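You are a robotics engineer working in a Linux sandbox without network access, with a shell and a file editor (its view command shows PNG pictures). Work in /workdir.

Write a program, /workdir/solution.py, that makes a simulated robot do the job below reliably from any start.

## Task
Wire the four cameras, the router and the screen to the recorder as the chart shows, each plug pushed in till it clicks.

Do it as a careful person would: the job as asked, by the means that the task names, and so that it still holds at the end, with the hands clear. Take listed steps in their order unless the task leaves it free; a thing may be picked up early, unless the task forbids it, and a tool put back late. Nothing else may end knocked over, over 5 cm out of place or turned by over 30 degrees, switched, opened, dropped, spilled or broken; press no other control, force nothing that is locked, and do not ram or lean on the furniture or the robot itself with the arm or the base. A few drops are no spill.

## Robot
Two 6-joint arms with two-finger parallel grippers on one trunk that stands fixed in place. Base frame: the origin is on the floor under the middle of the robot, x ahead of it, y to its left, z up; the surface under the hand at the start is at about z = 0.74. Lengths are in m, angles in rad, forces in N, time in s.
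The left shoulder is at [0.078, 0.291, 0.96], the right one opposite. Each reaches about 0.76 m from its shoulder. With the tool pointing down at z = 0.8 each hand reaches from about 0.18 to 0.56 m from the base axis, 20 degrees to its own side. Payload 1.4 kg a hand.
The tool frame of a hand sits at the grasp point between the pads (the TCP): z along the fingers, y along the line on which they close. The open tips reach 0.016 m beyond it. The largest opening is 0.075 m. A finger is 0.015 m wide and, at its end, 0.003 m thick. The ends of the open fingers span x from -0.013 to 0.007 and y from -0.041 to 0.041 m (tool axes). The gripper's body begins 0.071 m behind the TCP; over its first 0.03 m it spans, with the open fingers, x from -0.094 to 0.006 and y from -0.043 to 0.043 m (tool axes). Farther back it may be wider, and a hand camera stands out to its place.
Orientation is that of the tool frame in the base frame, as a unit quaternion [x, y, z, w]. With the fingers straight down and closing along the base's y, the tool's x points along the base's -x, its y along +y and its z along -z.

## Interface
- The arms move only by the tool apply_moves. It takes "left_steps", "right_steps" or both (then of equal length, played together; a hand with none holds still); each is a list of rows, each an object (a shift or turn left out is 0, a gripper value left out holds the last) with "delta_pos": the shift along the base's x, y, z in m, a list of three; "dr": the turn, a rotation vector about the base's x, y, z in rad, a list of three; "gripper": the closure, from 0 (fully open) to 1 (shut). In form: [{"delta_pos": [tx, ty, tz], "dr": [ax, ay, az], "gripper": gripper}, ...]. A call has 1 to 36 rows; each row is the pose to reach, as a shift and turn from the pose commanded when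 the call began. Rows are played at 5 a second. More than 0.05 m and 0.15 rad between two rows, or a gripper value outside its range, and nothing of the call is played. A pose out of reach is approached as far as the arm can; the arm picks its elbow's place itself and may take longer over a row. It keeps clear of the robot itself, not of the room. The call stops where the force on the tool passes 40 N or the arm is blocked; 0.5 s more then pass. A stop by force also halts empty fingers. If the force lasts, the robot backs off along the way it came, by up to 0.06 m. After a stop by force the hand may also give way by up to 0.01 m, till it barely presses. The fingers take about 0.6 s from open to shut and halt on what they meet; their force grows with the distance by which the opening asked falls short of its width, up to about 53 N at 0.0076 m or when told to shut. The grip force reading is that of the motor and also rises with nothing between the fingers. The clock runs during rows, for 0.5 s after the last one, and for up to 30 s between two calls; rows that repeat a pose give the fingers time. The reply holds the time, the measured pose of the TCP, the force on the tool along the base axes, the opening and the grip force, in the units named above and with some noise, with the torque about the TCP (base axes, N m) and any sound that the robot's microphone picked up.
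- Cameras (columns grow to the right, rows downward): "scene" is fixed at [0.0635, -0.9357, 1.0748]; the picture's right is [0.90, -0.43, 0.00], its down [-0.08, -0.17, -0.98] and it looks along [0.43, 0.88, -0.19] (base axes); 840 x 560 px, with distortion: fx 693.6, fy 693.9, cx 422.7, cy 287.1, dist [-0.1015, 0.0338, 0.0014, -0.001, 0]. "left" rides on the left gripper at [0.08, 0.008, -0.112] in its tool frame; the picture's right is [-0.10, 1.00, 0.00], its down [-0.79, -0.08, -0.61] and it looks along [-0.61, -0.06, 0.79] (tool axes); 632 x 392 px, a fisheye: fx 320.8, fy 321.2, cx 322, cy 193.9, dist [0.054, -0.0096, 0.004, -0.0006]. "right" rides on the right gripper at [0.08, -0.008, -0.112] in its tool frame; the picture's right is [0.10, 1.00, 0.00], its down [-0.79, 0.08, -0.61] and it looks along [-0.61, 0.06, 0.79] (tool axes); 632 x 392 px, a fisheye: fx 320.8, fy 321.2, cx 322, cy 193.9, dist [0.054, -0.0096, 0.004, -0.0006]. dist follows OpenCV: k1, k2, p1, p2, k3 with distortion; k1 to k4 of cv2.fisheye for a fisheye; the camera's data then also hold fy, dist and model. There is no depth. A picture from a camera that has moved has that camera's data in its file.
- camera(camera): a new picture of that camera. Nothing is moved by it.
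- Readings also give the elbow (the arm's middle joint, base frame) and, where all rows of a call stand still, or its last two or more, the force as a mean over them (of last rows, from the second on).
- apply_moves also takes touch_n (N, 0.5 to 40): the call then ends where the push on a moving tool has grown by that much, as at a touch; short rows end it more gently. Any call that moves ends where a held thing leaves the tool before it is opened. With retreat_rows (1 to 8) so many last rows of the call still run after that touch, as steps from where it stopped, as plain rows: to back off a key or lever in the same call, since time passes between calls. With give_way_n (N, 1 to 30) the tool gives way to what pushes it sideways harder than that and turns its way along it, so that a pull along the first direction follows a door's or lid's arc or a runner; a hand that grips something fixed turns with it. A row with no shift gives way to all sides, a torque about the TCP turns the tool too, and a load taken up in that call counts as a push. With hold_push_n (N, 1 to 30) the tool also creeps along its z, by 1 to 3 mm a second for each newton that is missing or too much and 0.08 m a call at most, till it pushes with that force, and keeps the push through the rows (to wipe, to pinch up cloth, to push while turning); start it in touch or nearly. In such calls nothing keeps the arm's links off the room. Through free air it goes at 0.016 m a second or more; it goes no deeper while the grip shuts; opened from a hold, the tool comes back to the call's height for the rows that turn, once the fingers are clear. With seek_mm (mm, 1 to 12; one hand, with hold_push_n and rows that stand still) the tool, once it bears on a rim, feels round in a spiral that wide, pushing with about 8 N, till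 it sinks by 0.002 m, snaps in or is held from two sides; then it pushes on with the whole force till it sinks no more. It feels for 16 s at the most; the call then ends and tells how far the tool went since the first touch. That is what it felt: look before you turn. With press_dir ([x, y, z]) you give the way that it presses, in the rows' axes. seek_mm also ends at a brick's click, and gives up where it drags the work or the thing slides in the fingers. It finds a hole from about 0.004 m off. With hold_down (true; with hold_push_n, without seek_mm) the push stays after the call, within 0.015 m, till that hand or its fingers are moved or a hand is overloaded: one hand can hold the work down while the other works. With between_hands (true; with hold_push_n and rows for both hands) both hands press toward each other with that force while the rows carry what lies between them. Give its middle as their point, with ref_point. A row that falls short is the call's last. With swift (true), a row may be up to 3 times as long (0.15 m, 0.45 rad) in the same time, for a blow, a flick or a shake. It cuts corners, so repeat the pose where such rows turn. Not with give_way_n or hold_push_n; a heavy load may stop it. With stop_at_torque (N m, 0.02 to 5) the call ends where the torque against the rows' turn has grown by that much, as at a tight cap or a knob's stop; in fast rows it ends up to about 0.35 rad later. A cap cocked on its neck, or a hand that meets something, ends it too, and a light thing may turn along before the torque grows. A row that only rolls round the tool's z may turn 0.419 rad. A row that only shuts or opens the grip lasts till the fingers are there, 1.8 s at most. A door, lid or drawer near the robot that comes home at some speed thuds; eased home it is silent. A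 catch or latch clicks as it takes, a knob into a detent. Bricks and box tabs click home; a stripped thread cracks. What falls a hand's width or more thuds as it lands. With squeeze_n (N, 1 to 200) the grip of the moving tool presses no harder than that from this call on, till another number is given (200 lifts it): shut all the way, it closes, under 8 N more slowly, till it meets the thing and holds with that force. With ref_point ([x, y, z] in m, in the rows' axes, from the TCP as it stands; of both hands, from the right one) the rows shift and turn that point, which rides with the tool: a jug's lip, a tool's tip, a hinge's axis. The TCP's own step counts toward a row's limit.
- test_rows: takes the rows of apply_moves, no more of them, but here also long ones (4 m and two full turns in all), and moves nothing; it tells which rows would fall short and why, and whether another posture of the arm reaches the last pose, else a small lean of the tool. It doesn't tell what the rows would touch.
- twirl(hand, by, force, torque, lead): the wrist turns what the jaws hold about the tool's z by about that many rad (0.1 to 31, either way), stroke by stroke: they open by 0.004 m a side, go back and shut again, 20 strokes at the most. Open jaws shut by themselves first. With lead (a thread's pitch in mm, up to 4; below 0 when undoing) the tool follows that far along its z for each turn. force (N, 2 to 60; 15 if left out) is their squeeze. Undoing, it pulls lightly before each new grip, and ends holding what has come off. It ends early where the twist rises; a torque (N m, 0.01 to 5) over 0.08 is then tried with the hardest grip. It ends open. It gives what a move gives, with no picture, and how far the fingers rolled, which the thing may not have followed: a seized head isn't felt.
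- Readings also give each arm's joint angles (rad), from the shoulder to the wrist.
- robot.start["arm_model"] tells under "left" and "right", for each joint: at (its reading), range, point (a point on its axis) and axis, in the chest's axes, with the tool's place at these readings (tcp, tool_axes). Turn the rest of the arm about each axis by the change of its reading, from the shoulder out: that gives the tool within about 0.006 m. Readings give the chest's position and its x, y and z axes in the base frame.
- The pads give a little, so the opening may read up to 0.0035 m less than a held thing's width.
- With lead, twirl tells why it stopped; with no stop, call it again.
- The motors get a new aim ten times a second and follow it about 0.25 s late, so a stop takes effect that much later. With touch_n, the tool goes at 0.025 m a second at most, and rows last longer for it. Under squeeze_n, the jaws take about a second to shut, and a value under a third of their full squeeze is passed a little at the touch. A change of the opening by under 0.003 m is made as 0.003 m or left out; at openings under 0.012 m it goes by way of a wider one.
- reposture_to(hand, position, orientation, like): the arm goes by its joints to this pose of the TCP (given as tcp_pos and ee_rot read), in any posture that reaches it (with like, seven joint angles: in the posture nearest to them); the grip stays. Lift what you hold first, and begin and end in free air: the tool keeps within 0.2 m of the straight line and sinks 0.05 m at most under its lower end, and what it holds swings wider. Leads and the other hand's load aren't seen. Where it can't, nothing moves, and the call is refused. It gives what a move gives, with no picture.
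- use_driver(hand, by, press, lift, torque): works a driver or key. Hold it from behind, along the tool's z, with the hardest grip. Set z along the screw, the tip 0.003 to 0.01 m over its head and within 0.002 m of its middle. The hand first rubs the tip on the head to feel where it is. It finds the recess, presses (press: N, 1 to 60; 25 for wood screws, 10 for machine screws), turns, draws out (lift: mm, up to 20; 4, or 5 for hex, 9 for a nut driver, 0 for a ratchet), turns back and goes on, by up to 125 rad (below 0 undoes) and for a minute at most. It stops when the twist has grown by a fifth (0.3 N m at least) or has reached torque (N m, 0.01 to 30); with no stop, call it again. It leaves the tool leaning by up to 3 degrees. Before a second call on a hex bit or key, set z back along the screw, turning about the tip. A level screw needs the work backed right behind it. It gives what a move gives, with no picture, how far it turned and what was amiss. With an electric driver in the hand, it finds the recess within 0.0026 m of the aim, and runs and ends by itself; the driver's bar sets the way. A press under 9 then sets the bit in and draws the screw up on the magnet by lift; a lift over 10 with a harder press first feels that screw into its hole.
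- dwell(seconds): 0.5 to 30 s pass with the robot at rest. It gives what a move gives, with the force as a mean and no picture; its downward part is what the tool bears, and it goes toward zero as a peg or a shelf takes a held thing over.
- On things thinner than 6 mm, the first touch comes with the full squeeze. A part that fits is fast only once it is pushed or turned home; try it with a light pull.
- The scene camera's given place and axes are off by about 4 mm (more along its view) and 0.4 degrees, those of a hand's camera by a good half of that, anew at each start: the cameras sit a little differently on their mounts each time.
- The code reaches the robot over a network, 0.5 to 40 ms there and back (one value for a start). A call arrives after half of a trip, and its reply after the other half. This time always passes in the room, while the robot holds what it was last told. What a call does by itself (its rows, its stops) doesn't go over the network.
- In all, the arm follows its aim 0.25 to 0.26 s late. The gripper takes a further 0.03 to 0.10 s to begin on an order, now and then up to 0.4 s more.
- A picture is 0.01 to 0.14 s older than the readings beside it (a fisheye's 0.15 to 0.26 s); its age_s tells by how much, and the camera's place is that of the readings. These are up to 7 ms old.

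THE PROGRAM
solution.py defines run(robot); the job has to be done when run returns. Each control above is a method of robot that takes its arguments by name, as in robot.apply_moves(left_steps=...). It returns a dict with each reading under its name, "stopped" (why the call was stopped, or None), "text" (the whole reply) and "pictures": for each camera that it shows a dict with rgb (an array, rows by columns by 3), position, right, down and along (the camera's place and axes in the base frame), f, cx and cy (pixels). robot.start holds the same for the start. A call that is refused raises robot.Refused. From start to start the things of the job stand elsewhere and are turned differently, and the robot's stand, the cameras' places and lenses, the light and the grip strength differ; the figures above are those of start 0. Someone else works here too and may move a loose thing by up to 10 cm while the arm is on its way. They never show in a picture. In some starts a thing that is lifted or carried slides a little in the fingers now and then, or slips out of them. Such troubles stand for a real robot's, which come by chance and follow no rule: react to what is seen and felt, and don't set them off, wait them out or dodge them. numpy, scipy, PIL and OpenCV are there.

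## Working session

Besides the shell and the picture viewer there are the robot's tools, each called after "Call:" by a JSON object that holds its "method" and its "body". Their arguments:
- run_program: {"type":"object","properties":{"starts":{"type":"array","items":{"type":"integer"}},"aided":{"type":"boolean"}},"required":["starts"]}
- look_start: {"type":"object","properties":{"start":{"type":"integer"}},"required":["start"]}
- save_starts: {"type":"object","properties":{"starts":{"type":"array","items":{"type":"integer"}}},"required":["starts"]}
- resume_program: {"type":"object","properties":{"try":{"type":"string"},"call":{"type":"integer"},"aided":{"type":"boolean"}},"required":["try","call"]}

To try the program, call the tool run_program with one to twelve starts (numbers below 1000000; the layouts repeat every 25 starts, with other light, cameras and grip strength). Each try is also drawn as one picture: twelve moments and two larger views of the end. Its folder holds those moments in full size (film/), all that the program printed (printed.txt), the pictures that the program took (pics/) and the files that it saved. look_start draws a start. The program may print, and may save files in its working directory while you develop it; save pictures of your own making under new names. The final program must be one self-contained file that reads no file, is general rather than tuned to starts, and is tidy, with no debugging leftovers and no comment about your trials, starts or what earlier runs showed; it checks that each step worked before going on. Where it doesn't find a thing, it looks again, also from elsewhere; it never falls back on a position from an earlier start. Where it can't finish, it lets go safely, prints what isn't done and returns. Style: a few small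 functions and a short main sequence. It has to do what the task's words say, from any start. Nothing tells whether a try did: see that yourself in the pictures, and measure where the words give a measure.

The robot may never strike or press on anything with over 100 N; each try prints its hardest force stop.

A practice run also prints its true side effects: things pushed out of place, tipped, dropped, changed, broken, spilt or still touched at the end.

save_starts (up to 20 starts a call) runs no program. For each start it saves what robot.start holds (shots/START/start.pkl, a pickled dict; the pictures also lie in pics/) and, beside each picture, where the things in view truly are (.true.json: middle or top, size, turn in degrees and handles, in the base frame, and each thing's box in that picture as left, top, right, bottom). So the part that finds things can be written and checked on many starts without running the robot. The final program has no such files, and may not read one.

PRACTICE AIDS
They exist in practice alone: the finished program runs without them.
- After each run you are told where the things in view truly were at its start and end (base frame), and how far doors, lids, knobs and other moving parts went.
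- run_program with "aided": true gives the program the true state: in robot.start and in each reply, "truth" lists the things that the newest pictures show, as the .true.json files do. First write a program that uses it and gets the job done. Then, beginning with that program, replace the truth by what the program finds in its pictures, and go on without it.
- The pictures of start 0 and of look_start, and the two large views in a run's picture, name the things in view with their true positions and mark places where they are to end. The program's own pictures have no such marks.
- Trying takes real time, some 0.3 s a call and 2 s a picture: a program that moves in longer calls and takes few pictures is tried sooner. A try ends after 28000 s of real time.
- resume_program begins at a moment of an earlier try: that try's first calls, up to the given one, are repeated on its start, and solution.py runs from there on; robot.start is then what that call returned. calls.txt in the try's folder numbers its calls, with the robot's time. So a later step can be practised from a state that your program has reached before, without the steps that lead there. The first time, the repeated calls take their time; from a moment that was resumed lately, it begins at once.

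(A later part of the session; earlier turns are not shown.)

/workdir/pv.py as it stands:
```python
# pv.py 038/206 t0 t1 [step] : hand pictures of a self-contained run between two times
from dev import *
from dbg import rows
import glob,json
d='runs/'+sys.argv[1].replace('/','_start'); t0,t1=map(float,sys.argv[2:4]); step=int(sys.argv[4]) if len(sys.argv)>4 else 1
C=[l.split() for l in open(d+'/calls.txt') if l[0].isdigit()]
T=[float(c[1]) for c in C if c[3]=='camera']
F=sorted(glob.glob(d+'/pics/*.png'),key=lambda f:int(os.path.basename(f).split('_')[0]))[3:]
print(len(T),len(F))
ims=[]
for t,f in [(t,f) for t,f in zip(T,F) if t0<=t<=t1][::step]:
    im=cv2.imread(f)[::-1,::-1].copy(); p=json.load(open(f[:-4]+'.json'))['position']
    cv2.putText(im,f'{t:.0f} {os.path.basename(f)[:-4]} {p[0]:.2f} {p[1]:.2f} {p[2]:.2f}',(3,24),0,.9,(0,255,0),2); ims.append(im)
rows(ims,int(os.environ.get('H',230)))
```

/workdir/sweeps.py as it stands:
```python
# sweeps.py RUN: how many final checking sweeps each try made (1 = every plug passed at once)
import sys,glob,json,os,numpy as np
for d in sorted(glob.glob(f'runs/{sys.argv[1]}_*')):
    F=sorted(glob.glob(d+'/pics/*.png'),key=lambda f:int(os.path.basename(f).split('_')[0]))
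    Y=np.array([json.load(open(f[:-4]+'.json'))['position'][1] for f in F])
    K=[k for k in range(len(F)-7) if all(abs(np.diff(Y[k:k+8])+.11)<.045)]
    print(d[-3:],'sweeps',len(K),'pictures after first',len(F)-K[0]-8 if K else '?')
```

```bash
cd /workdir && H=300 python3 pv.py 051/228 360 440 1 && awk '$2>=360 && $2<=440' runs/051_start228/calls.txt | awk '{printf "%s:%s:%s ", $1,$2,substr($4,1,3)} END {print ""}' && ls runs/051_start228/film && cat src/50_arm.py
```

```text
402 402
251:364.0:app 252:364.0:cam 253:367.2:app 254:367.2:cam 255:369.4:app 256:370.8:app 257:372.1:app 258:373.8:app 259:375.5:app 260:377.1:app 261:377.1:cam 262:379.1:app 263:379.1:cam 264:381.1:app 265:382.8:app 266:384.3:app 267:387.1:app 268:388.2:app 269:389.9:app 270:394.9:app 271:394.9:cam 272:396.8:app 273:396.8:cam 274:398.9:app 275:399.0:cam 276:400.9:app 277:400.9:cam 278:403.8:app 279:403.8:cam 280:407.3:app 281:407.3:cam 282:410.4:app 283:412.7:app 284:414.6:app 285:416.9:app 286:419.5:app 287:421.2:app 288:422.9:app 289:424.4:app 290:424.5:cam 291:427.0:app 292:428.7:app 293:430.2:app 294:432.2:app 295:433.5:app 296:435.2:app 297:437.9:app 298:437.9:cam 299:440.0:app 300:440.0:cam 
00_0s.png
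01_57s.png
02_105s.png
03_169s.png
04_266s.png
05_410s.png
06_664s.png
07_825s.png
08_1022s.png
09_1261s.png
10_1553s.png
11_1832s.png
# ---------------------------------------------------------------- moving an arm

class Setback(Exception):
    """A step did not work; the plug has to be looked for anew."""


def fell_short(reply):
    return bool(reply.get("stopped")) or "out of reach" in reply.get("text", "")


class Arm:
    """One arm, moved by true poses in the bench frame."""

    STIFFNESS = np.array([80, 80, 80, 10, 10, 10])         # N m for each rad that a motor lags its aim
    GIVE = np.array([.11, .11, .11, .022, .04, .02])       # how far a link yields for each rad of that lag
    SWAY = .021                                            # the same of the stand, for the wrist's lag
    BACKLASH = np.array([.002, 0, 0, 0, .001, .001])
    LAG = np.array([.0065, .017, .009, .002, .008, .008])  # how far friction holds a moving link back
    TRIM = np.array([.012, .015, .015, .03, .03, .03])     # the most that one move corrects the aim by
    MOST_LAG = .47                                         # beyond this the arm counts as blocked

    def __init__(self, robot, side):
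        self.robot, self.side = robot, side
        self.sign = 1 if side == "left" else -1
        self.model = ArmModel(robot.start, side)
        self.aim = self.motors = self.model.q
        self.slack = np.zeros(6)
        self.clicks = self.pops = 0
        self.read(robot.start)

    def read(self, reply):
        motors = np.array(reply[self.side + "_joint angles"])[JOINTS]
        position, J = slopes(lambda angles: self.model.read_tool(angles).p, motors)
        motors += J.T @ np.linalg.solve(J @ J.T + .02 * np.eye(3), reply[self.side + "_tcp_pos"] - position)
        if fell_short(reply):
            self.aim = motors
        self.slack = np.clip(self.slack + motors - self.motors, -self.BACKLASH, self.BACKLASH)
        self.motors, self.lag, self.clock = motors, self.aim - motors, reply["t"]
        self.model.moved_to(motors - self.slack - self.GIVE * self.lag, -self.SWAY * self.lag[3])
        self.opening, self.squeeze = reply[self.side + "_width"], reply[self.side + "_grasp_force"]
        self.clicks += any(sound in str(reply.get("heard")) for sound in ("snap", "click"))
        self.pops += "pop" in str(reply.get("heard"))

    @property
    def tool(self):
        return self.model.tool(self.model.q)

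    @property
    def holds_cord(self):
        return .001 < self.opening < .009

    @property
    def shoulder(self):
        return (self.model.bench().inverse() * Pose(self.model.points[0])).spot

    def leeway(self, tool):
        return self.model.leeway(self.model.solve(tool))

    def leeway_above(self, tool):
        """The lesser leeway of this pose and of the one aloft over it."""
        leeway = self.leeway(tool)
        return min(leeway, self.leeway(self.aloft(tool))) if leeway > 0 else leeway

    def angles(self, tool):
        """The joint angles for a pose near the present one."""
        q = self.model.solve(tool, self.model.q)
        if q is None:
            raise Setback("the arm does not reach")
        return q

    def aloft(self, tool):
        """The nearest pose above and before this one from which the hand can travel freely."""
        tool = Pose((min(tool.p[0], -.08), tool.p[1], max(tool.p[2], .085)), tool.R)
        tool = tool.shifted(x=-max(0, tool(hand_points(WIDE_OPEN))[:, 0].max() + .005))
        balls = self.model.BALLS
        before, above = ((self.model.bench() * tool)(balls[:, :3])[:, ::2] - self.model.STAND_EDGE).T
        reach = (balls[:, 3] + .015) ** 2 - np.maximum(before, 0) ** 2
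        return tool.shifted(z=np.max(np.sqrt(abs(reach)) - above, where=reach > 0, initial=0))

    def picture(self):
        picture = self.robot.camera(camera=self.side)["pictures"][self.side]
        return View(picture, self.model.camera(), self.model.mount(), self.opening)

    def look(self):
        view = self.picture()
        self.model.learn(view)
        return view

    def rows(self, a, b):
        """Poses from one set of joint angles to another, each no farther from the last than a row may be."""
        end = self.model.read_tool(b)
        step = self.model.read_tool(a).step_to(end)
        if np.linalg.norm(step[:3]) < .049 and np.linalg.norm(step[3:]) < .145:
            return [end]
        return self.rows(a, (a + b) / 2) + self.rows((a + b) / 2, b)

    def play(self, aims, opening=None):
        """Send the motors through these joint angles; tell whether nothing stopped them."""
        poses = [self.model.read_tool(self.aim)]
        for a, b in zip([self.aim] + aims, aims):
            poses += self.rows(a, b)
        grip = {} if opening is None else {"gripper": float(np.clip(1 - opening / WIDE_OPEN, 0, 1))}
        for first in range(0, len(poses) - 1, 36):
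            start, *later = poses[first:first + 37]
            rows = [{"delta_pos": (pose.p - start.p).tolist(), "dr": turn_vector(pose.R @ start.R.T).tolist(), **grip}
                    for pose in later]
            reply = self.robot.apply_moves(**{self.side + "_steps": rows})
            if fell_short(reply):
                break
        self.aim = aims[-1]
        self.read(reply)
        return not fell_short(reply)

    def rest(self, seconds):
        return self.play([self.aim] * 5 * seconds)

    def set_fingers(self, opening):
        any(self.play([self.aim] * 3, opening) for _ in range(2))

    def aims_for(self, angles):
        """Aims that lead the joints through these angles by as much as friction holds them back."""
        side, aims = np.clip((self.aim - self.model.q) / self.LAG, -1, 1), []
        for a, b in zip([self.model.q] + angles, angles):
            side = np.clip(side + (b - a) / .0015, -1, 1)
            aims.append(b + side * self.LAG)
        return aims

    def follow(self, angles, opening=None, free=True):
        """Go through these joint angles; what is left over after a move in free air corrects the next."""
        arrived = self.play(self.aims_for(angles + angles[-1:]), opening)
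        if arrived and free and not self.holds_cord:
            self.aim = self.aim + .8 * np.clip(self.model.q - angles[-1], -self.TRIM, self.TRIM)
        return arrived

    def glide(self, angles, opening=None, free=True):
        """Go from the first of these joint angles through the others, easing into the last."""
        end, before = angles[-1], angles[-2:][0]
        return self.follow(angles[1:-1] + [end + share * (before - end) for share in (.4, .1, 0)], opening, free)

    def trace(self, q, path, stride=.035):
        """Joint angles from q along straight lines through these poses, and whether they get to the last."""
        angles, last = [q], self.model.tool(q)
        for goal in path:
            step = last.step_to(goal)
            count = int(max(np.linalg.norm(step[:3]) / stride, np.linalg.norm(step[3:]) / .11) + .95)
            for share in np.linspace(0, 1, max(count, goal is path[-1]) + 1)[1:]:
                q = self.model.solve(last.nudged(step * share), angles[-1])
                if self.model.leeway(q) > .02:
                    angles.append(q)
                elif q is not None and self.model.body_gap(q) < min(0, self.model.body_gap(angles[0])) - .002:
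                    return angles, False
            last = goal
        return angles, q is angles[-1]

    def move(self, *path, stride=.035, free=True):
        """Go through these poses in straight lines, as far as the arm can; tell whether it got there."""
        angles, reached = self.trace(self.model.q, path, stride)
        return self.glide(angles, free=free) and reached

    def route(self, path):
        """Joint angles that lead over everything on the table to the path's first pose and along it, or None."""
        model, start, end = self.model, self.aloft(self.tool), self.aloft(path[0])
        up, over = (Pose((*low.p[:2], high.p[2]), low.R) for low, high in ((self.tool, start), (path[0], end)))
        there = model.solve(end)
        if model.leeway(there) < .03:
            return None
        (leaving, _), (arriving, reached) = self.trace(model.q, (up, start)), self.trace(there, (over, *path))
        count = int(max(abs(there - leaving[-1]).max() / .12, np.linalg.norm(end.p - start.p) / .035))
        crossing = [model.solve(self.aloft(model.tool(q)), q) for q in np.linspace(leaving[-1], there, count + 2)[1:-1]]
        angles = leaving + [q for q in crossing if model.leeway(q) > .02] + arriving
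        return [a for a, b in zip(angles, angles[1:]) if abs(a - b).max() > .001] + angles[-1:] if reached else None

    def travel(self, *path, opening=None):
        """Go over everything to the path's first pose and along it; tell whether the hand got there."""
        angles = self.route(path)
        return bool(angles) and self.glide(angles, opening)

    def park(self):
        any(self.travel(parked(self), opening=.05) for _ in range(3))

    def creep(self, goal, run_up):
        """Come to a pose finely: every joint ends on a slow, steady turn."""
        q = self.angles(goal)
        run = q - self.angles(goal.shifted(*run_up))
        run = np.copysign(np.maximum(abs(run), .016), run)
        self.follow([q - share * run for share in np.r_[1, np.linspace(1, 0, 8)]])

    def strain(self, point):
        """How far the aims have to lead for this point of the tool to push along x with one newton."""
        lag = slopes(lambda q: self.model.tool(q)(point), self.model.q)[1][0] / self.STIFFNESS
        return lag * (1 + self.GIVE) - self.SWAY * lag[3] * np.eye(6)[1]

    def push(self, poses, point, first, last):
        """Go through these poses, pushing along x at this point with a force that runs from first to last."""
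        strain = self.strain(point)
        forces = np.minimum(np.linspace(first, last, len(poses) + 1)[1:], self.MOST_LAG / abs(strain).max())
        aims = self.aims_for([self.angles(pose) for pose in poses])
        return self.play([aim + force * strain for aim, force in zip(aims, forces)])


# ---------------------------------------------------------------- keeping clear

# Boxes (lowest and highest corner) round the devices, the cameras' heads, the screen, the aerials and the chart.
FIXTURES = [((0, -.43, 0), (.3, .41, .075)), ((.013, .26, 0), (.3, .395, .165)), ((.013, -.415, 0), (.3, -.28, .165)),
            ((.043, -.275, 0), (.3, -.14, .182)), ((.057, .165, 0), (.3, .24, .133)), ((.128, -.43, 0), (.3, .41, .45))]


def finger_front(z):
    """The x of a finger's sloping front edge, in the tool frame."""
    return np.interp(-z, (-.016, 0, .035, .057), (-.004, -.013, -.048, -.094))


@lru_cache(None)
def hand_points(opening):
    """Points all over the fingers, the gripper's body and its camera, in the tool frame."""
    points = list(product(np.linspace(-.094, .006, 7), np.linspace(-.043, .043, 7), (-.071, -.101)))
    points += product((-.075, -.045, -.015), (-.03, 0, .03), (-.13, -.16, -.2))
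    points += product((.068, .085, .1), (-.022, 0, .022), (-.102, -.118, -.134))
    for z in np.linspace(.016, -.064, 11):
        thickness = np.interp(-z, (-.016, .056), (.003, .026))
        for share, side, outer in product(np.linspace(0, 1, 6), (-1, 1), (0, 1)):
            y = side * (opening / 2 + outer * thickness * (1 - .6 * share))
            points.append((.006 + share * (finger_front(z) - .006), y, z))
    return np.array(points)


class Cell:
    """Both arms, the sockets that they have filled or begun to fill, and where the loose plugs were last seen."""

    def __init__(self, robot):
        self.arms = [Arm(robot, side) for side in ("left", "right")]
        self.busy = None
        self.filled, self.begun = set(), set()
        self.pops_at_click = {}
        self.last_seen, self.astray = {}, set()
        self.views, self.sightings = [], []

    @property
    def pops(self):
        """How often a plug was heard to come out."""
        return sum(arm.pops for arm in self.arms)

    def from_base(self, x):
        """The x in the bench frame of what is this far ahead of the robot's middle."""
        return x - self.arms[0].model.bench().p[0]

    @property
    def near_limit(self):
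        """The x where the table ends, or where the robot's stand keeps the hands off it."""
        return max(TABLE_EDGE + .005, self.from_base(.21))

    def overhang(self, spot):
        """How far this spot lies in under the cords that hang out of sockets."""
        return max([0] + [.11 - abs(spot - 1j * SOCKET_Y[socket]) for socket in self.filled])

    def anchors(self, colour):
        """Where the cord of this lead leaves its plugs that are home."""
        return [complex(-.04, SOCKET_Y[socket]) for socket in CHART[colour] if socket in self.filled]

    def clearance(self, tool, opening):
        """The least distance from the hand to the devices and to the plugs in them."""
        plugs = [((-.042, SOCKET_Y[name] - .01, .038), (0, SOCKET_Y[name] + .01, .052)) for name in self.filled]
        boxes = np.array(FIXTURES + plugs)
        points = tool(hand_points(round(opening, 3)))[:, None]
        return np.maximum(boxes[:, 0] - points, points - boxes[:, 1]).max(axis=2).min()

    def travel(self, arm, *path, opening=None):
        """Let an arm travel, with the other out of its way."""
        if self.busy is not arm and arm.route(path):
            self.park()
            self.busy = arm
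        return self.busy is arm and arm.travel(*path, opening=opening)

    def look_from(self, arm, pose, opening=WIDE_OPEN):
        """Add the view from this pose to the present views; tell whether the hand got there."""
        arrived = self.travel(arm, arm.aloft(pose), opening=opening)
        if arrived:
            self.views.append(arm.look())
        return arrived

    def park(self):
        """Take the arm that has been working out of the other's way."""
        if self.busy:
            self.busy.park()
        self.busy = None


def parked(arm):
    """A pose where a hand is clear of everything."""
    return arm.model.bench().inverse() * tool_pose((.3, arm.sign * .42, .97), arm.sign * .3, .2)


def find_devices(cell, arm):
    """Let an arm find the row of devices and learn its own errors; tell whether it did."""
    for x, y, tilt in ((.31, .16, .7), (.28, .1, .8), (.33, .22, .6), (.26, .2, .9)):
        arm.move(arm.model.bench().inverse() * tool_pose((x, arm.sign * y - .05, .93), 0, tilt))
        if arm.model.find_bench(arm.picture()):
            cell.busy = arm
            for x, y, yaw, tilt in ((-.14, .1, -.8, .6), (-.2, .05, 0, .3), (-.14, .22, .5, .6)):
                cell.look_from(arm, tool_pose((x, arm.sign * y, .13), arm.sign * yaw, tilt))
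            cell.park()
            return True
    return False
```

View /workdir/tmp/a.png

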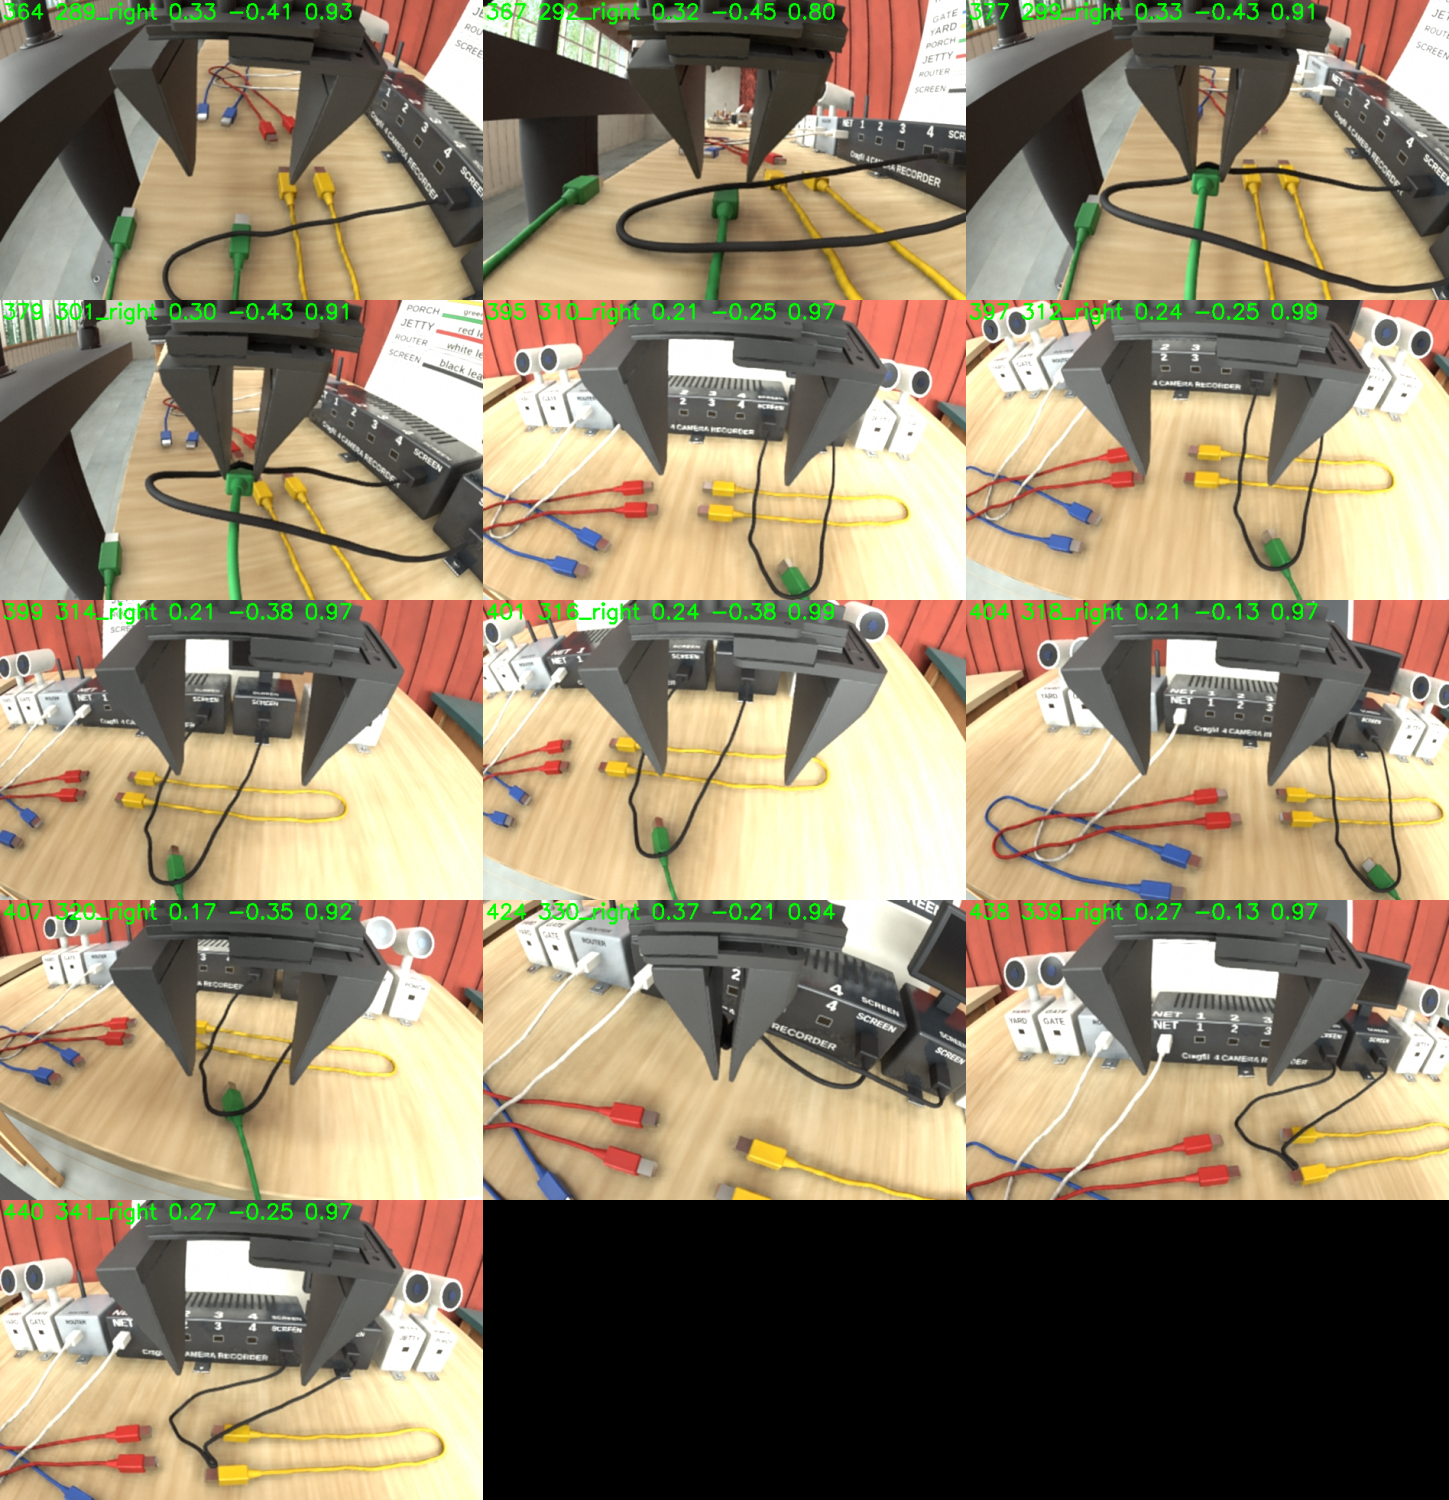

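```bash
cd /workdir && cat src/40_plugs.py && cat stub.py | head -120 && cat build.sh
```

```text
# ---------------------------------------------------------------- plugs in pictures

@dataclass(frozen=True)
class Shape:
    """A plug about the middle of its body: x toward the nose, y across its wide face."""
    half: tuple          # half length, width and height of the body
    corner: float        # radius of the body's edges
    boot: tuple          # length of the conical boot, its radius at the body and at the cord
    nose: float          # length of the metal nose
    nose_top: float      # half its height


NETWORK_PLUG = Shape((.014, .008, .0065), .002, (.012, .0051, .003), .013, .004)
SCREEN_PLUG = Shape((.014, .010, .0065), .002, (.012, .0051, .003), .010, .0023)
LYING_Z = .0065  # height of the middle of a plug that lies flat


def shape_of(colour):
    return SCREEN_PLUG if colour == "black" else NETWORK_PLUG


def outline(shape, eye):
    """Points on a plug's outline as seen from eye, their outward normals, and which lie on the boot."""
    core = np.array(shape.half) - shape.corner
    points, normals = [], []
    for along, (i, j) in enumerate([(1, 2), (0, 2), (0, 1)]):
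        for a, b in product((-1, 1), repeat=2):
            if (a * eye[i] > core[i]) != (b * eye[j] > core[j]):
                edge = np.zeros((int(core[along] / .0006) + 1, 3))
                edge[:, along], edge[:, i], edge[:, j] = np.linspace(-1, 1, len(edge)), a, b
                normal = unit(np.cross(np.eye(3)[along], edge[0] * core - eye))
                normal *= np.sign(normal @ (edge[0] * core))
                points.append(edge * core + shape.corner * normal)
                normals.append(np.tile(normal, (len(edge), 1)))
    body = sum(map(len, points))
    share = np.linspace(.1, .95, 10)[:, None]
    spine = (-shape.half[0] - share * shape.boot[0]) * (1, 0, 0)
    for side in (-1, 1):
        normal = side * unit(np.cross((1, 0, 0), eye))
        points.append(spine + (shape.boot[1] + share * (shape.boot[2] - shape.boot[1])) * normal)
        normals.append(np.tile(normal, (len(share), 1)))
    points, normals = np.vstack(points), np.vstack(normals)
    boot = np.arange(len(points)) >= body
    beside_body = ((points - eye) @ normals[:body].T).max(axis=1) > shape.corner + .001
    shown = ~boot | beside_body
    return points[shown], normals[shown], boot[shown]


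def before_stem(eye, points):
    """Which of these points are seen against the plug's own boot or nose."""
    stem = np.array([(-.0165, .0045), (-.02, .004), (-.024, .0035), (.0185, .006), (.0215, .006)])
    offsets = np.cross(unit(points - eye)[:, None], stem[:, :1] * (1, 0, 0) - eye)
    return (np.linalg.norm(offsets, axis=2) < stem[:, 1]).any(axis=1)


def wood_colour(view):
    """The colour of the bare table in this view."""
    spots = [(x, y, 0) for x in np.arange(-.3, -.02, .01) for y in np.arange(-.45, .45, .01)]
    pixels = view.pixels(spots)
    colours = sample(view.smooth, pixels)[sample(view.clear, pixels) > .5]
    return np.median(colours, axis=0) if len(colours) > 20 else np.array([190., 160, 120])


def paleness(r, g, b):
    """How far each pixel is on the way from the yellowish wood around it (0) to grey (1)."""
    pale = (b - g) / .3
    wood = ((abs(pale) < .45) & (abs(r - g) < .15) & (g > -.8)).astype(np.float32)
    around = [cv2.blur(cv2.blur(layer, (41, 41)), (41, 41)) for layer in (pale * wood, wood)]
    return pale - around[0] / (around[1] + .02)


def likeness(view, colour):
    """For each pixel, from 0 to 1, how much it looks like a lead of this colour."""
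    if colour not in view.likenesses:
        wood = np.log(wood_colour(view) + 10).astype(np.float32)
        r, g, b = np.moveaxis(view.shades - wood, 2, 0)
        tint = wood[0] - wood[2]
        margins = {"blue": lambda: [(b - r - tint - .35) / .3, (b - g - .6 * tint - .1) / .2],
                   "green": lambda: [(g - r - .4 * tint - .2) / .25, (g - b + .6 * tint - .2) / .2],
                   "red": lambda: [(r - g - .5) / .3],
                   "yellow": lambda: [(g - b - .38) / .3, 1.8 - abs(r - g - .05) / .2, (g + 1) / .3],
                   "white": lambda: [(paleness(r, g, b) - .28) / .25, (b + .4) / .2, (r + .7) / .2, (.3 - r + g) / .1],
                   "black": lambda: [(-r - .9) / .4, (-g - .8) / .4, (-b - .55) / .4, 2 - abs(r - g + .3 * tint) / .2]}
        view.likenesses[colour] = np.clip(.5 + np.min(margins[colour](), axis=0), 0, 1).astype(np.float32)
    return view.likenesses[colour]


def lead_mask(view, colour):
    """1 where a pixel belongs to a long stretch of this colour, rather than to a glint or a speck of shadow."""
    if colour not in view.leads:
        mask, grey = (likeness(view, colour) * view.clear > .4).astype(np.uint8), colour in ("white", "black")
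        if grey:  # the blurred rim of a blue or green lead looks grey
            mask &= cv2.dilate(likeness(view, "blue") + likeness(view, "green"), np.ones((5, 5))) < .7
        mask = cv2.morphologyEx(mask, cv2.MORPH_OPEN, np.ones((2, 2)))
        _, labels, boxes, _ = cv2.connectedComponentsWithStats(mask)
        view.leads[colour] = (mask * (np.hypot(*boxes[:, 2:4].T) > (35 if grey else 10))[labels]).astype(np.float32)
    return view.leads[colour]


def covered(views, colours, points, unseen=.5):
    """For each point, whether a lead of these colours lies there in the newest view that shows it."""
    result = np.full(np.shape(points)[:-1], unseen)
    for view in views:
        pixels = view.pixels(points)
        shown = (sample(view.clear, pixels) > .5) & (np.linalg.norm(points - view.pose.p, axis=-1) < .45)
        leads = np.max([sample(lead_mask(view, colour), pixels) for colour in colours], axis=0)
        result = np.where(shown, leads, result)
    return result


def find_edges(view, colour, pose, reach):
    """For points on the plug's expected outline, the nearby edges in the picture."""
    points, normals, _ = outline(shape_of(colour), pose.inverse()(view.pose.p))
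    at = view.pixels(pose(points))
    out = unit(view.pixels(pose(points + 1e-4 * normals)) - at)
    offsets = np.arange(-reach - 2, reach + 2.1, .5)
    line = at[:, None] + offsets[:, None] * out[:, None]
    colours, like = sample(view.smooth, line), sample(likeness(view, colour), line)
    contrast = np.linalg.norm(colours[:, 6:-2] - colours[:, 2:-6], axis=2)
    drop = np.clip(like[:, :-8] - like[:, 8:], 0, 1)
    rows = np.arange(len(points))
    best = np.clip((contrast * np.minimum(drop, .4)).argmax(axis=1), 1, contrast.shape[1] - 2)
    before, peak, after = (contrast[rows, best + k] for k in (-1, 0, 1))
    found = at + (offsets[best + 4] + .5 * np.clip(peak_offset(before, peak, after), -1, 1))[:, None] * out
    shown = sample(view.clear, at) > .5
    good = shown & (drop[rows, best] > .25) & (peak > 8) & (peak >= np.maximum(before, after))
    return points[good], found[good], out[good], shown.sum()


def fit_plug(views, colour, about, spread, reaches):
    """Fit the plug's outline to the views, near the pose about with this spread in its own axes.

    Returns its pose and the share of the outline that was found.
    """
    step, prior = np.zeros(6), np.diag(np.array(spread) ** -2.)
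    for reach in reaches:
        edges = [(view, *find_edges(view, colour, about.nudged(step), reach)) for view in views]

        def misfit(s):
            trial = about.nudged(s)
            return np.concatenate([((view.pixels(trial(points)) - found) * out).sum(axis=1)
                                   for view, points, found, out, _ in edges])

        if len(misfit(step)) < 8:
            return about, 0.
        step, _ = robust_fit(lambda s: misfit(s) / (.2 + .15 * reach), step, prior, 4)
    return about.nudged(step), (abs(misfit(step)) < 1).sum() / sum(edge[-1] for edge in edges)


def nose_contrast(view, shape, pose, shifts):
    """From 0 to 1, how much the metal nose, whatever it mirrors, stands out from what is beside it."""
    spine = np.array([(shape.half[0] + share * shape.nose, 0, .002) for share in (.55, .7, .85)])
    aside = .0105 * unit(np.cross((1, 0, 0), pose.inverse()(view.pose.p)))
    metal, *beside = (sample(view.shades, view.pixels(pose(spine + k * aside)) + shifts[:, None]) for k in (0, -1, 1))
    step = np.linalg.norm(beside - metal, axis=3).min(axis=0)
    return (step ** 2 / (step ** 2 + .02)).mean(axis=1)


def outline_contrast(view, colour, pose, shifts):
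    """How well the colour fills the plug's outline, and no more, for each shift of it in the picture."""
    shape, eye = shape_of(colour), pose.inverse()(view.pose.p)
    points, normals, boot = outline(shape, eye)
    cord = [(-shape.half[0] - back, 0, 0) for back in (.004, .009, .014, .017, .02, .023)]
    ahead = [(shape.half[0] + front, 0, 0) for front in (.018, .021, .024)]
    inner, outer, behind, before = (sample(likeness(view, colour), view.pixels(pose(p)) + shifts[:, None])
                                    for p in (points - .0015 * normals, points + .002 * normals, cord, ahead))
    fill = inner - np.where(before_stem(eye, points + .002 * normals) & ~boot, .15, .9) * outer
    return .55 * fill[:, ~boot].mean(axis=1) + .18 * fill[:, boot].sum(axis=1) / max(boot.sum(), 1) \
        + .17 * behind.mean(axis=1) - .12 * before.mean(axis=1) + .12 * nose_contrast(view, shape, pose, shifts)


@dataclass
class Sighting:
    pose: Pose
    quality: float
    view: View
    hidden: float = 0.  # length of the cord behind the plug that is out of sight or reach

    @property
    def lying(self):
        return level(self.pose.p, self.pose.heading)


def best_fills(view, colour, spot, yaws, steps):
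    """For a plug that lies near this spot, and for each yaw: how well it can fit, and where."""
    scale = np.linalg.norm(spot - view.pose.p) / view.focal[0]
    shifts = np.array(list(product(steps / scale, repeat=2)))
    scores = np.array([outline_contrast(view, colour, level(spot, yaw), shifts) for yaw in yaws])
    return scores.max(axis=1), view.at_height(view.pixels(spot) + shifts[scores.argmax(axis=1)], LYING_Z)


def sight(view, colour, spot, yaw):
    """Fit a plug that lies about so."""
    yaws = yaw + np.linspace(-.16, .16, 5)
    scores, places = best_fills(view, colour, spot, yaws, np.linspace(-.004, .004, 9))
    guess = level(places[scores.argmax()], yaws[scores.argmax()])
    pose, found = fit_plug([view], colour, guess, (.005, .005, .0003, .05, .02, .2), (3, 2))
    return Sighting(pose, (found + outline_contrast(view, colour, pose, np.zeros((1, 2)))[0]) / 2, view)


def spot_plugs(view, colour, near=None):
    """Loose plugs of this colour that the view shows on the table, the clearest first."""
    mask = (likeness(view, colour) * view.clear > .5).astype(np.uint8)
    thickness = cv2.distanceTransform(np.pad(cv2.medianBlur(mask, 3), 1), cv2.DIST_L2, 5)[1:-1, 1:-1]
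    rows, columns = np.nonzero((thickness > 2.9) & (thickness >= cv2.dilate(thickness, np.ones((7, 7)))))
    spots = view.at_height(np.c_[columns, rows], LYING_Z)
    scale = np.linalg.norm(spots - view.pose.p, axis=1) / view.focal[0]
    radius = thickness[rows, columns] * scale
    on_table = (spots[:, 0] < -.005) & (spots[:, 0] > TABLE_EDGE) & (abs(spots[:, 1]) < .5)
    likely = on_table & (radius > .0042) & (radius < .015) & (scale < .0015)
    if near is not None:
        likely &= np.linalg.norm(spots - near, axis=1) < .035
    yaws = np.linspace(-np.pi, np.pi, 24, endpoint=False)
    tried, sightings = [], []
    for spot in spots[likely][np.argsort(-radius[likely])]:
        if len(tried) > 11 or any(np.linalg.norm(spot - other) < .012 for other in tried):
            continue
        tried.append(spot)
        scores, places = best_fills(view, colour, spot, yaws, np.linspace(-.009, .009, 11))
        for i in (scores.argmax(), max((scores.argmax() + np.arange(11, 14)) % 24, key=lambda i: scores[i])):
            if scores[i] > max(.45, scores.max() - .15):
                sightings.append(sight(view, colour, places[i], yaws[i]))
    return distinct([s for s in sightings if s.quality > .55 and s.pose.p[0] + .02 * abs(s.pose.R[0, 0]) < -.003])


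def distinct(sightings):
    kept = []
    for sighting in sorted(sightings, key=lambda s: -s.quality):
        if all(np.linalg.norm(sighting.pose.p - other.pose.p) > .014 for other in kept):
            kept.append(sighting)
    return kept


def cord_places(views, colour, sighting):
    """Places along a lying plug's cord, in the plug's frame, each with its distance along the cord."""
    plug, at, heading, bends = sighting.lying, -.026 - sighting.hidden, 0., np.linspace(-.5, .5, 21)
    for length in sighting.hidden + np.arange(.038, .24, .012):
        rays = at - np.outer(np.exp(1j * (heading + bends)), np.linspace(.003, .024, 8))
        like = covered(views, [colour], plug(flat(rays, -.003)), 0.).mean(axis=1)
        if like.max() < .3:
            return
        heading += np.average(bends, weights=np.exp(15 * like - 3 * abs(bends)))
        at -= .012 * np.exp(1j * heading)
        yield level(flat(at, -.003), heading), length

import sys; sys.path.insert(0,'/workdir')
import tracer
def run(robot): tracer.main(robot)
python3 -c "
import glob
open('/workdir/core.py','w').write('\n\n\n'.join(open(f).read().strip('\n') for f in sorted(glob.glob('/workdir/src/*.py')))+'\n')"
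```

```bash
cd /workdir && cat dev.py; cat dbg.py | head -80; cat seat.py; ls *.py
```

```text
import sys,pickle,time,os
import numpy as np,cv2
import core
from core import *
np.set_printoptions(precision=1,suppress=True,linewidth=200)
def show(P): return f"{P.p*1000} ypr{np.degrees(Rotation.from_matrix(P.R).as_euler('ZYX'))}"
def overlay(view,items,scale=1,box=None):
    im=view.rgb[:,:,::-1]; o=np.zeros(2)
    if box is not None:
        c=view.pixels(box[0]); w,h=box[1]; o=np.clip(np.round(c-(w/2,h/2)),0,(632-w,392-h)).astype(int); im=im[o[1]:o[1]+h,o[0]:o[0]+w]
    im=cv2.resize(im,None,fx=scale,fy=scale,interpolation=cv2.INTER_CUBIC); txt=[]
    for col,P,t in items:
        pts,_,_=outline(shape_of(col),P.inverse()(view.pose.p))
        for p in (view.pixels(P(pts))-o+.5)*scale-.5: cv2.circle(im,tuple(np.round(p).astype(int)),0 if scale<3 else 1,(255,0,255),-1)
        p=(view.pixels(P([.014+shape_of(col).nose,0,0]))-o+.5)*scale-.5; cv2.circle(im,tuple(np.round(p).astype(int)),2,(255,255,0),-1); txt.append((p,t))
    im=im[::-1,::-1].copy()
    for p,t in txt: cv2.putText(im,t,(int(im.shape[1]-p[0]),int(im.shape[0]-p[1])),0,.4,(255,0,0))
    return im
def tile(ims,cols,f='/workdir/tmp/a.png'):
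    ims=list(ims)
    while len(ims)%cols: ims.append(ims[0]*0)
    cv2.imwrite(f,np.vstack([np.hstack(ims[i:i+cols]) for i in range(0,len(ims),cols)]))
def extra(r): return {k:v for k,v in r.items() if not k.startswith(('left','right','chest','text','pictures','truth'))}
class Logged:
    """Development wrapper: records every call and reply."""
    def __init__(s,robot):
        s.robot=robot; s.start=robot.start; s.Refused=robot.Refused; s.n=0; s.t=0; s.moved=0; s.n0=0
        s.f=open('calls.pkl','wb'); s.dump(('start',{},robot.start))
    def dump(s,c):
        r=dict(c[2]); r['pictures']={k:{**p,'rgb':None} for k,p in r.get('pictures',{}).items()}
        pickle.dump((c[0],c[1],r),s.f); s.f.flush()
    def __getattr__(s,name):
        def f(**kw):
            r=getattr(s.robot,name)(**kw); s.n+=1; s.dump((name,kw,r)); s.t=r.get('t',s.t)
            if name!='camera': s.moved=s.n
            e={k:v for k,v in extra(r).items() if k not in('t','taken','stops so far') and not k.startswith('stopped in') and v}
            if e: print(f'   [#{s.n+s.n0} t={s.t}]',e)
            return r
        return f
def calls(d):
    out=[]
    with open(d+'/calls.pkl','rb') as f:
        while True:
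            try: out.append(pickle.load(f))
            except EOFError: return out
def load_view(run,n):
    d=pickle.load(open(f'/workdir/runs/{run}/views/{n:04d}.pkl','rb'))
    v=View(dict(rgb=cv2.imdecode(d['png'],1),f=d['focal'][0],fy=d['focal'][1],cx=d['centre'][0],cy=d['centre'][1],dist=d['lens']),Pose(*d['pose']),Pose(*d['mount']),d['opening']); v.marks=d['marks']; v.side=d['side']
    return v
import sys,glob,cv2,numpy as np
# dbg.py run first last [pattern] [height]
def rows(files,H=260,W=1700):
    out=[];cur=[];w=0
    for f in files:
        im=cv2.imread(f) if isinstance(f,str) else f; im=cv2.resize(im,(im.shape[1]*H//im.shape[0],H),interpolation=cv2.INTER_AREA if H<im.shape[0] else cv2.INTER_CUBIC)
        if w+im.shape[1]>W and cur: out.append(np.hstack(cur)); cur=[];w=0
        cur.append(im); w+=im.shape[1]
    out.append(np.hstack(cur)); W=max(o.shape[1] for o in out)
    cv2.imwrite('/workdir/tmp/a.png',np.vstack([cv2.copyMakeBorder(o,0,0,0,W-o.shape[1],0) for o in out]))
if __name__=='__main__':
    a=sys.argv; pat=a[4] if len(a)>4 else ''
    fs=[f for f in sorted(glob.glob(f'/workdir/runs/{a[1]}/dbg/*')) if int(a[2])<=int(f.split('/')[-1][:4])<=int(a[3]) and any(p in f.split('/')[-1] for p in pat.split(','))]
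    print(len(fs)); rows(fs[:40],int(a[5]) if len(a)>5 else 260)
# seat.py run: standoff (mm) of every plug from the last 8 hand pictures; montage of the black plugs
from dev import *
from dbg import rows
import glob,json
from PIL import Image
def mount(side):
    s=1 if side=='left' else -1
    R=np.array([[-.1*s,1,0],[-.79,-.08*s,-.61],[-.61,-.06*s,.79]]).T
    return Pose((.08,.008*s,-.112),turn(turn_vector(R)))
def placed(f,tool):
    p=json.load(open(f[:-4]+'.json')); p['rgb']=np.array(Image.open(f).convert('RGB')); m=mount(f.split('_')[-1][:-4])
    v=View(p,tool*m,m,.075); E=v.pose; step=np.zeros(6); prior=np.diag(np.array([.008]*3+[.03]*3)**-2.)
    for reach,grain,noise in (((19,19),1,1),((10,10),.5,.5),((2,2),.25,.15)):
        P,px=match_marks(v,reach,grain)
        if len(P)<2: return v
        step,_=robust_fit(lambda s:(v.pixels(P,E.nudged(s))-px).ravel()/noise,step,prior); v.pose=E.nudged(step)
    v.marks=P; return v
ims=[]
for d in sorted(d for a in sys.argv[2:] or [''] for d in glob.glob(f'runs/{sys.argv[1]}_*{a}')):
    F=sorted(glob.glob(d+'/pics/*.png'),key=lambda f:int(os.path.basename(f).split('_')[0]))
    Y=np.array([json.load(open(f[:-4]+'.json'))['position'][1] for f in F])
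    k=max([k for k in range(len(F)-7) if all(abs(np.diff(Y[k:k+8])+.11)<.04)] or [len(F)-8]); F=F[k:k+8]
    V=[placed(f,tool_pose((-.13,y,.13),0,.5)) for f,y in zip(F,(.39,.28,.17,.06,-.06,-.17,-.28,-.39))]
    out=[]
    for c in CHART:
        for so in CHART[c]:
            j=Job(c,so); home=j.plug_at(j.shape.nose); near=[v for v in V if len(v.marks)>3 and abs(v.pose.p[1]-home.p[1])<.2]
            if not near: out.append(so+' ?'); continue
            p,fo=fit_plug(near,c,home,(.003,.0005,.0005,.02,.02,.02),(3,2,2)); out.append(f'{so[:3]} {1000*(home.p[0]-p.p[0]):.1f}'+(f'({fo:.2f})' if fo<.4 else ''))
    print(d[-3:],' '.join(out))
    v=V[5]; c=v.pixels(np.array([-.015,-.16,.045])).astype(int); im=np.pad(v.rgb,((200,200),(200,200),(0,0)))[c[1]+130:c[1]+270,c[0]+60:c[0]+340][::-1,::-1,::-1]
    im=cv2.resize((255*(im/255.)**.6).astype(np.uint8),None,fx=1.5,fy=1.5,interpolation=cv2.INTER_CUBIC); cv2.putText(im,d[-3:],(3,16),0,.6,(0,255,0),2); ims.append(im)
rows(ims,210)
ba.py
base.py
cam.py
core.py
dbg.py
dev.py
e.py
e1.py
e2.py
e3.py
ed.py
exp.py
exp1.py
exp2.py
exp3.py
exp4.py
exp5.py
exp6.py
fl.py
fs.py
hooks.py
hv.py
kin.py
kin2.py
kinfit.py
lay.py
marks.py
mont.py
peek.py
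plot.py
pv.py
pw.py
rd.py
sc.py
seat.py
smoke.py
solution.py
stub.py
sweeps.py
t1.py
t10.py
t11.py
t12.py
t13.py
t14.py
t15.py
t16.py
t17.py
t18.py
t19.py
t19b.py
t2.py
t20.py
t21.py
t22.py
t23.py
t24.py
t25.py
t26.py
t27.py
t28.py
t3.py
t30.py
t31.py
t32.py
t33.py
t34.py
t35.py
t36.py
t37.py
t38.py
t39.py
t4.py
t40.py
t41.py
t42.py
t43.py
t44.py
t45.py
t46.py
t47.py
t48.py
t49.py
t5.py
t50.py
t51.py
t52.py
t53.py
t54.py
t55.py
t56.py
t57.py
t58.py
t6.py
t7.py
t8.py
t9.py
tracer.py
tv.py
vw.py
```

```bash
cd /workdir && cat tracer.py; cat ed.py; python3 seat.py 051; python3 sweeps.py 051; nproc; df -h . | tail -1; ls -d runs/*/views | wc -l; ls -d runs/*/views | sed 's/_start.*//' | uniq -c | tr '\n' ' '
```

```text
"""Development tracing: wraps functions of core, logs, saves overlays and resume states."""
import sys,os,pickle,time,functools,json
from dev import *
import core
LIMIT=float(open('/workdir/tmp/limit').read()); R=[None]; LAST=[None]; CELL=[None]
def log(*a): print(f'[{R[0].n+R[0].n0:4d} {R[0].t:6.1f}]',*a)
def snap(tag,view,items,box=None,scale=1):
    os.makedirs('dbg',exist_ok=True); im=overlay(view,items,scale,box); cv2.putText(im,f'{R[0].n+R[0].n0} {tag}',(3,14),0,.5,(0,255,0),1)
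    cv2.imwrite(f'dbg/{R[0].n+R[0].n0:04d}_{tag}.jpg',im,[1,92])
def after(owner,name):
    def deco(g):
        f=getattr(owner,name,None)
        if f is None: return
        @functools.wraps(f)
        def w(*a,**k):
            r=f(*a,**k)
            try: g(r,*a,**k)
            except Exception as e: print('trace error',name,repr(e))
            return r
        setattr(owner,name,w)
    return deco
exec(open('/workdir/hooks.py').read())
def save(cell,i):
    cell.views=[]
    for a in cell.arms: a.robot=None; a.reply={k:v for k,v in a.reply.items() if k!='pictures'}
    pickle.dump((cell,i),open(f'state_{R[0].moved+R[0].n0}.pkl','wb'))
    for a in cell.arms: a.robot=R[0]
def main(robot,body=None):
    global LIMIT
    sys.stdout=open('out.txt','w',buffering=1); robot=R[0]=Logged(robot); robot.n0=0; t0=time.time()
    f=core.connect; g=core.check_seats; count=[0]; skip=set()
    core.PATIENCE=LIMIT
    def connect(cell,job):
        if robot.t>LIMIT or job.socket in cell.filled: return True
        CELL[0]=cell; save(cell,count[0]); log('=====',count[0],(job.colour,job.socket),{},'resume at',robot.moved+robot.n0); count[0]+=1; return f(cell,job)
    core.connect=connect
    h=core.bring_across
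    def across(cell,job):
        if robot.t>LIMIT: return
        CELL[0]=cell; save(cell,count[0]); log('=====',count[0],(job.colour,'ACROSS'),{},'resume at',robot.moved+robot.n0); count[0]+=1; return h(cell,job)
    core.bring_across=across
    core.check_seats=lambda cell,jobs: robot.t>LIMIT or g(cell,jobs)
    if robot.start['t']>1 and os.path.exists('/workdir/tmp/cold'):
        robot.start=dict(robot.start,pictures={c:robot.camera(camera=c)['pictures'][c] for c in ('left','right')})
        cell=CELL[0]=core.Cell(robot); LIMIT=core.PATIENCE=robot.start['t']+float(open('/workdir/tmp/span').read())
        for a in cell.arms:
            P=a.model.read_tool(a.motors).shifted(-.05,0,.05)
            try: r=robot.reposture_to(hand=a.side,position=P.p.tolist(),orientation=Rotation.from_matrix(P.R).as_quat().tolist())
            except Exception as e: print('reposture',e); continue
            q=np.array(r[a.side+'_joint angles'])[JOINTS]
            for _ in range(5):
                e,J=slopes(lambda q:P.step_to(a.model.read_tool(q)),q); q=q-np.linalg.solve(J,e)
            a.aim=q; a.read(r)
        for a in cell.arms: a.move(parked(a))
        all(core.find_devices(cell,a) for a in cell.arms); core.note_leads(cell); log('lag',[(a.lag*1000).round() for a in cell.arms])
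        exec(open('/workdir/tmp/cold').read(),dict(vars(core),cell=cell,log=log,scene=scene,snap=snap,core=core))
    elif not {'left','right'}<=set(robot.start.get('pictures',{})):
        p=sorted(open('/workdir/tmp/resume').read().split(),key=lambda f:abs(max(a.clock for a in pickle.load(open(f,'rb'))[0].arms)-robot.start['t'])); LIMIT=core.PATIENCE=robot.start['t']+float(open('/workdir/tmp/span').read()); cell,i=pickle.load(open(p[0],'rb')); robot.n0=int(p[0].split('_')[-1][:-4]); count[0]=i
        cell.sightings=[]
        for a in cell.arms: a.robot=robot; a.read(robot.start)
        (body or core.wire)(cell)
    else: core.run(robot)
    log('END real %.0f cpu %.0f'%(time.time()-t0,time.process_time()),'missing',set(SOCKET_Y)-CELL[0].filled if CELL[0] else '?')
def edit(p,*pairs):
    s=open(p).read()
    for a,b in pairs:
        assert s.count(a)==1,(p,a,s.count(a)); s=s.replace(a,b)
    open(p,'w').write(s)
def between(p,a,b,new):
    s=open(p).read(); i=s.index(a); j=s.index(b,i) if b else len(s); open(p,'w').write(s[:i]+new+s[j:])
225 GAT -0.3 1 0.3 YAR 0.5 2 -0.0 POR -1.9 3 -0.2 JET -0.4 4 -0.1 ROU 0.0(0.00) NET 0.1 MON -0.6(0.30) SCR -0.3(0.34)
226 GAT -0.4 1 -0.1 YAR 0.0 2 -0.1 POR -0.2 3 -0.2 JET -0.0 4 0.5 ROU 0.0(0.00) NET 0.2 MON 0.0(0.00) SCR 2.2(0.04)
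228 GAT -0.3 1 0.3 YAR 0.0 2 -0.1 POR 0.0(0.00) 3 0.0(0.00) JET -0.6 4 0.1 ROU 0.0(0.00) NET 0.2 MON -2.4(0.04) SCR 1.5(0.06)
229 GAT -0.6 1 0.4 YAR 0.0 2 -0.1 POR -0.4 3 -0.2 JET -0.3 4 -0.1 ROU 0.0(0.00) NET 0.1 MON 0.0(0.00) SCR 1.9(0.05)
230 GAT -0.4 1 0.5 YAR 0.2 2 -0.1 POR -1.6 3 -0.1 JET -0.4 4 0.2 ROU 0.0(0.00) NET 0.0 MON 0.0(0.00) SCR 1.4(0.05)
232 GAT -1.0 1 0.3 YAR -0.6 2 -0.0 POR -1.0 3 -0.1 JET 0.3 4 0.1 ROU 0.0(0.00) NET 0.8 MON -0.3(0.25) SCR -0.4(0.29)
234 GAT -0.5 1 0.3 YAR -0.1 2 -0.4 POR -0.5 3 -0.2 JET -0.0 4 -0.1 ROU 0.0(0.00) NET 0.1 MON 0.0(0.00) SCR 2.3(0.05)
237 GAT -0.4 1 0.3 YAR 0.3 2 0.1 POR -1.9 3 0.1 JET -0.4 4 0.0 ROU 0.0(0.00) NET 0.2 MON -0.3(0.03) SCR 1.6(0.08)
239 GAT -0.1 1 0.5 YAR 1.1 2 -0.1 POR -0.9 3 -0.2 JET -0.2 4 -0.3 ROU 0.0(0.00) NET 0.1 MON 0.0(0.00) SCR 2.0(0.04)
242 GAT -0.1 1 0.1 YAR 0.1 2 0.5 POR -0.5 3 -0.1 JET -0.1 4 -0.2 ROU 0.0(0.00) NET 0.0 MON 1.6(0.03) SCR -1.2(0.08)
244 GAT -0.5 1 0.1 YAR -0.1 2 0.1 POR -1.1 3 -0.1 JET -0.4 4 -0.0 ROU 0.0(0.00) NET 0.1 MON -1.0 SCR -0.9(0.28)
246 GAT -0.5 1 0.2 YAR 0.1 2 0.0 POR -1.1 3 -0.2 JET -0.1 4 -0.2 ROU 0.0(0.00) NET 1.5 MON 0.0(0.00) SCR 2.3(0.04)
225 sweeps 1 pictures after first 0
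226 sweeps 2 pictures after first 28
228 sweeps 8 pictures after first 56
229 sweeps 1 pictures after first 0
230 sweeps 1 pictures after first 0
232 sweeps 1 pictures after first 0
234 sweeps 1 pictures after first 0
237 sweeps 1 pictures after first 0
239 sweeps 1 pictures after first 0
242 sweeps 2 pictures after first 50
244 sweeps 1 pictures after first 0
246 sweeps 1 pictures after first 0
2
/dev/vda        252G   31G   51G  38% /
125
      3 runs/012       2 runs/013       5 runs/014      12 runs/016      12 runs/018       1 runs/019       1 runs/020       1 runs/021       1 runs/022       1 runs/023       1 runs/024       1 runs/025       1 runs/026      12 runs/027      12 runs/028      12 runs/030       1 runs/031       1 runs/032      12 runs/034       2 runs/035      12 runs/036      12 runs/037       1 runs/041       1 runs/043       1 runs/044       1 runs/046       1 runs/047       1 runs/048       1 runs/049 
```

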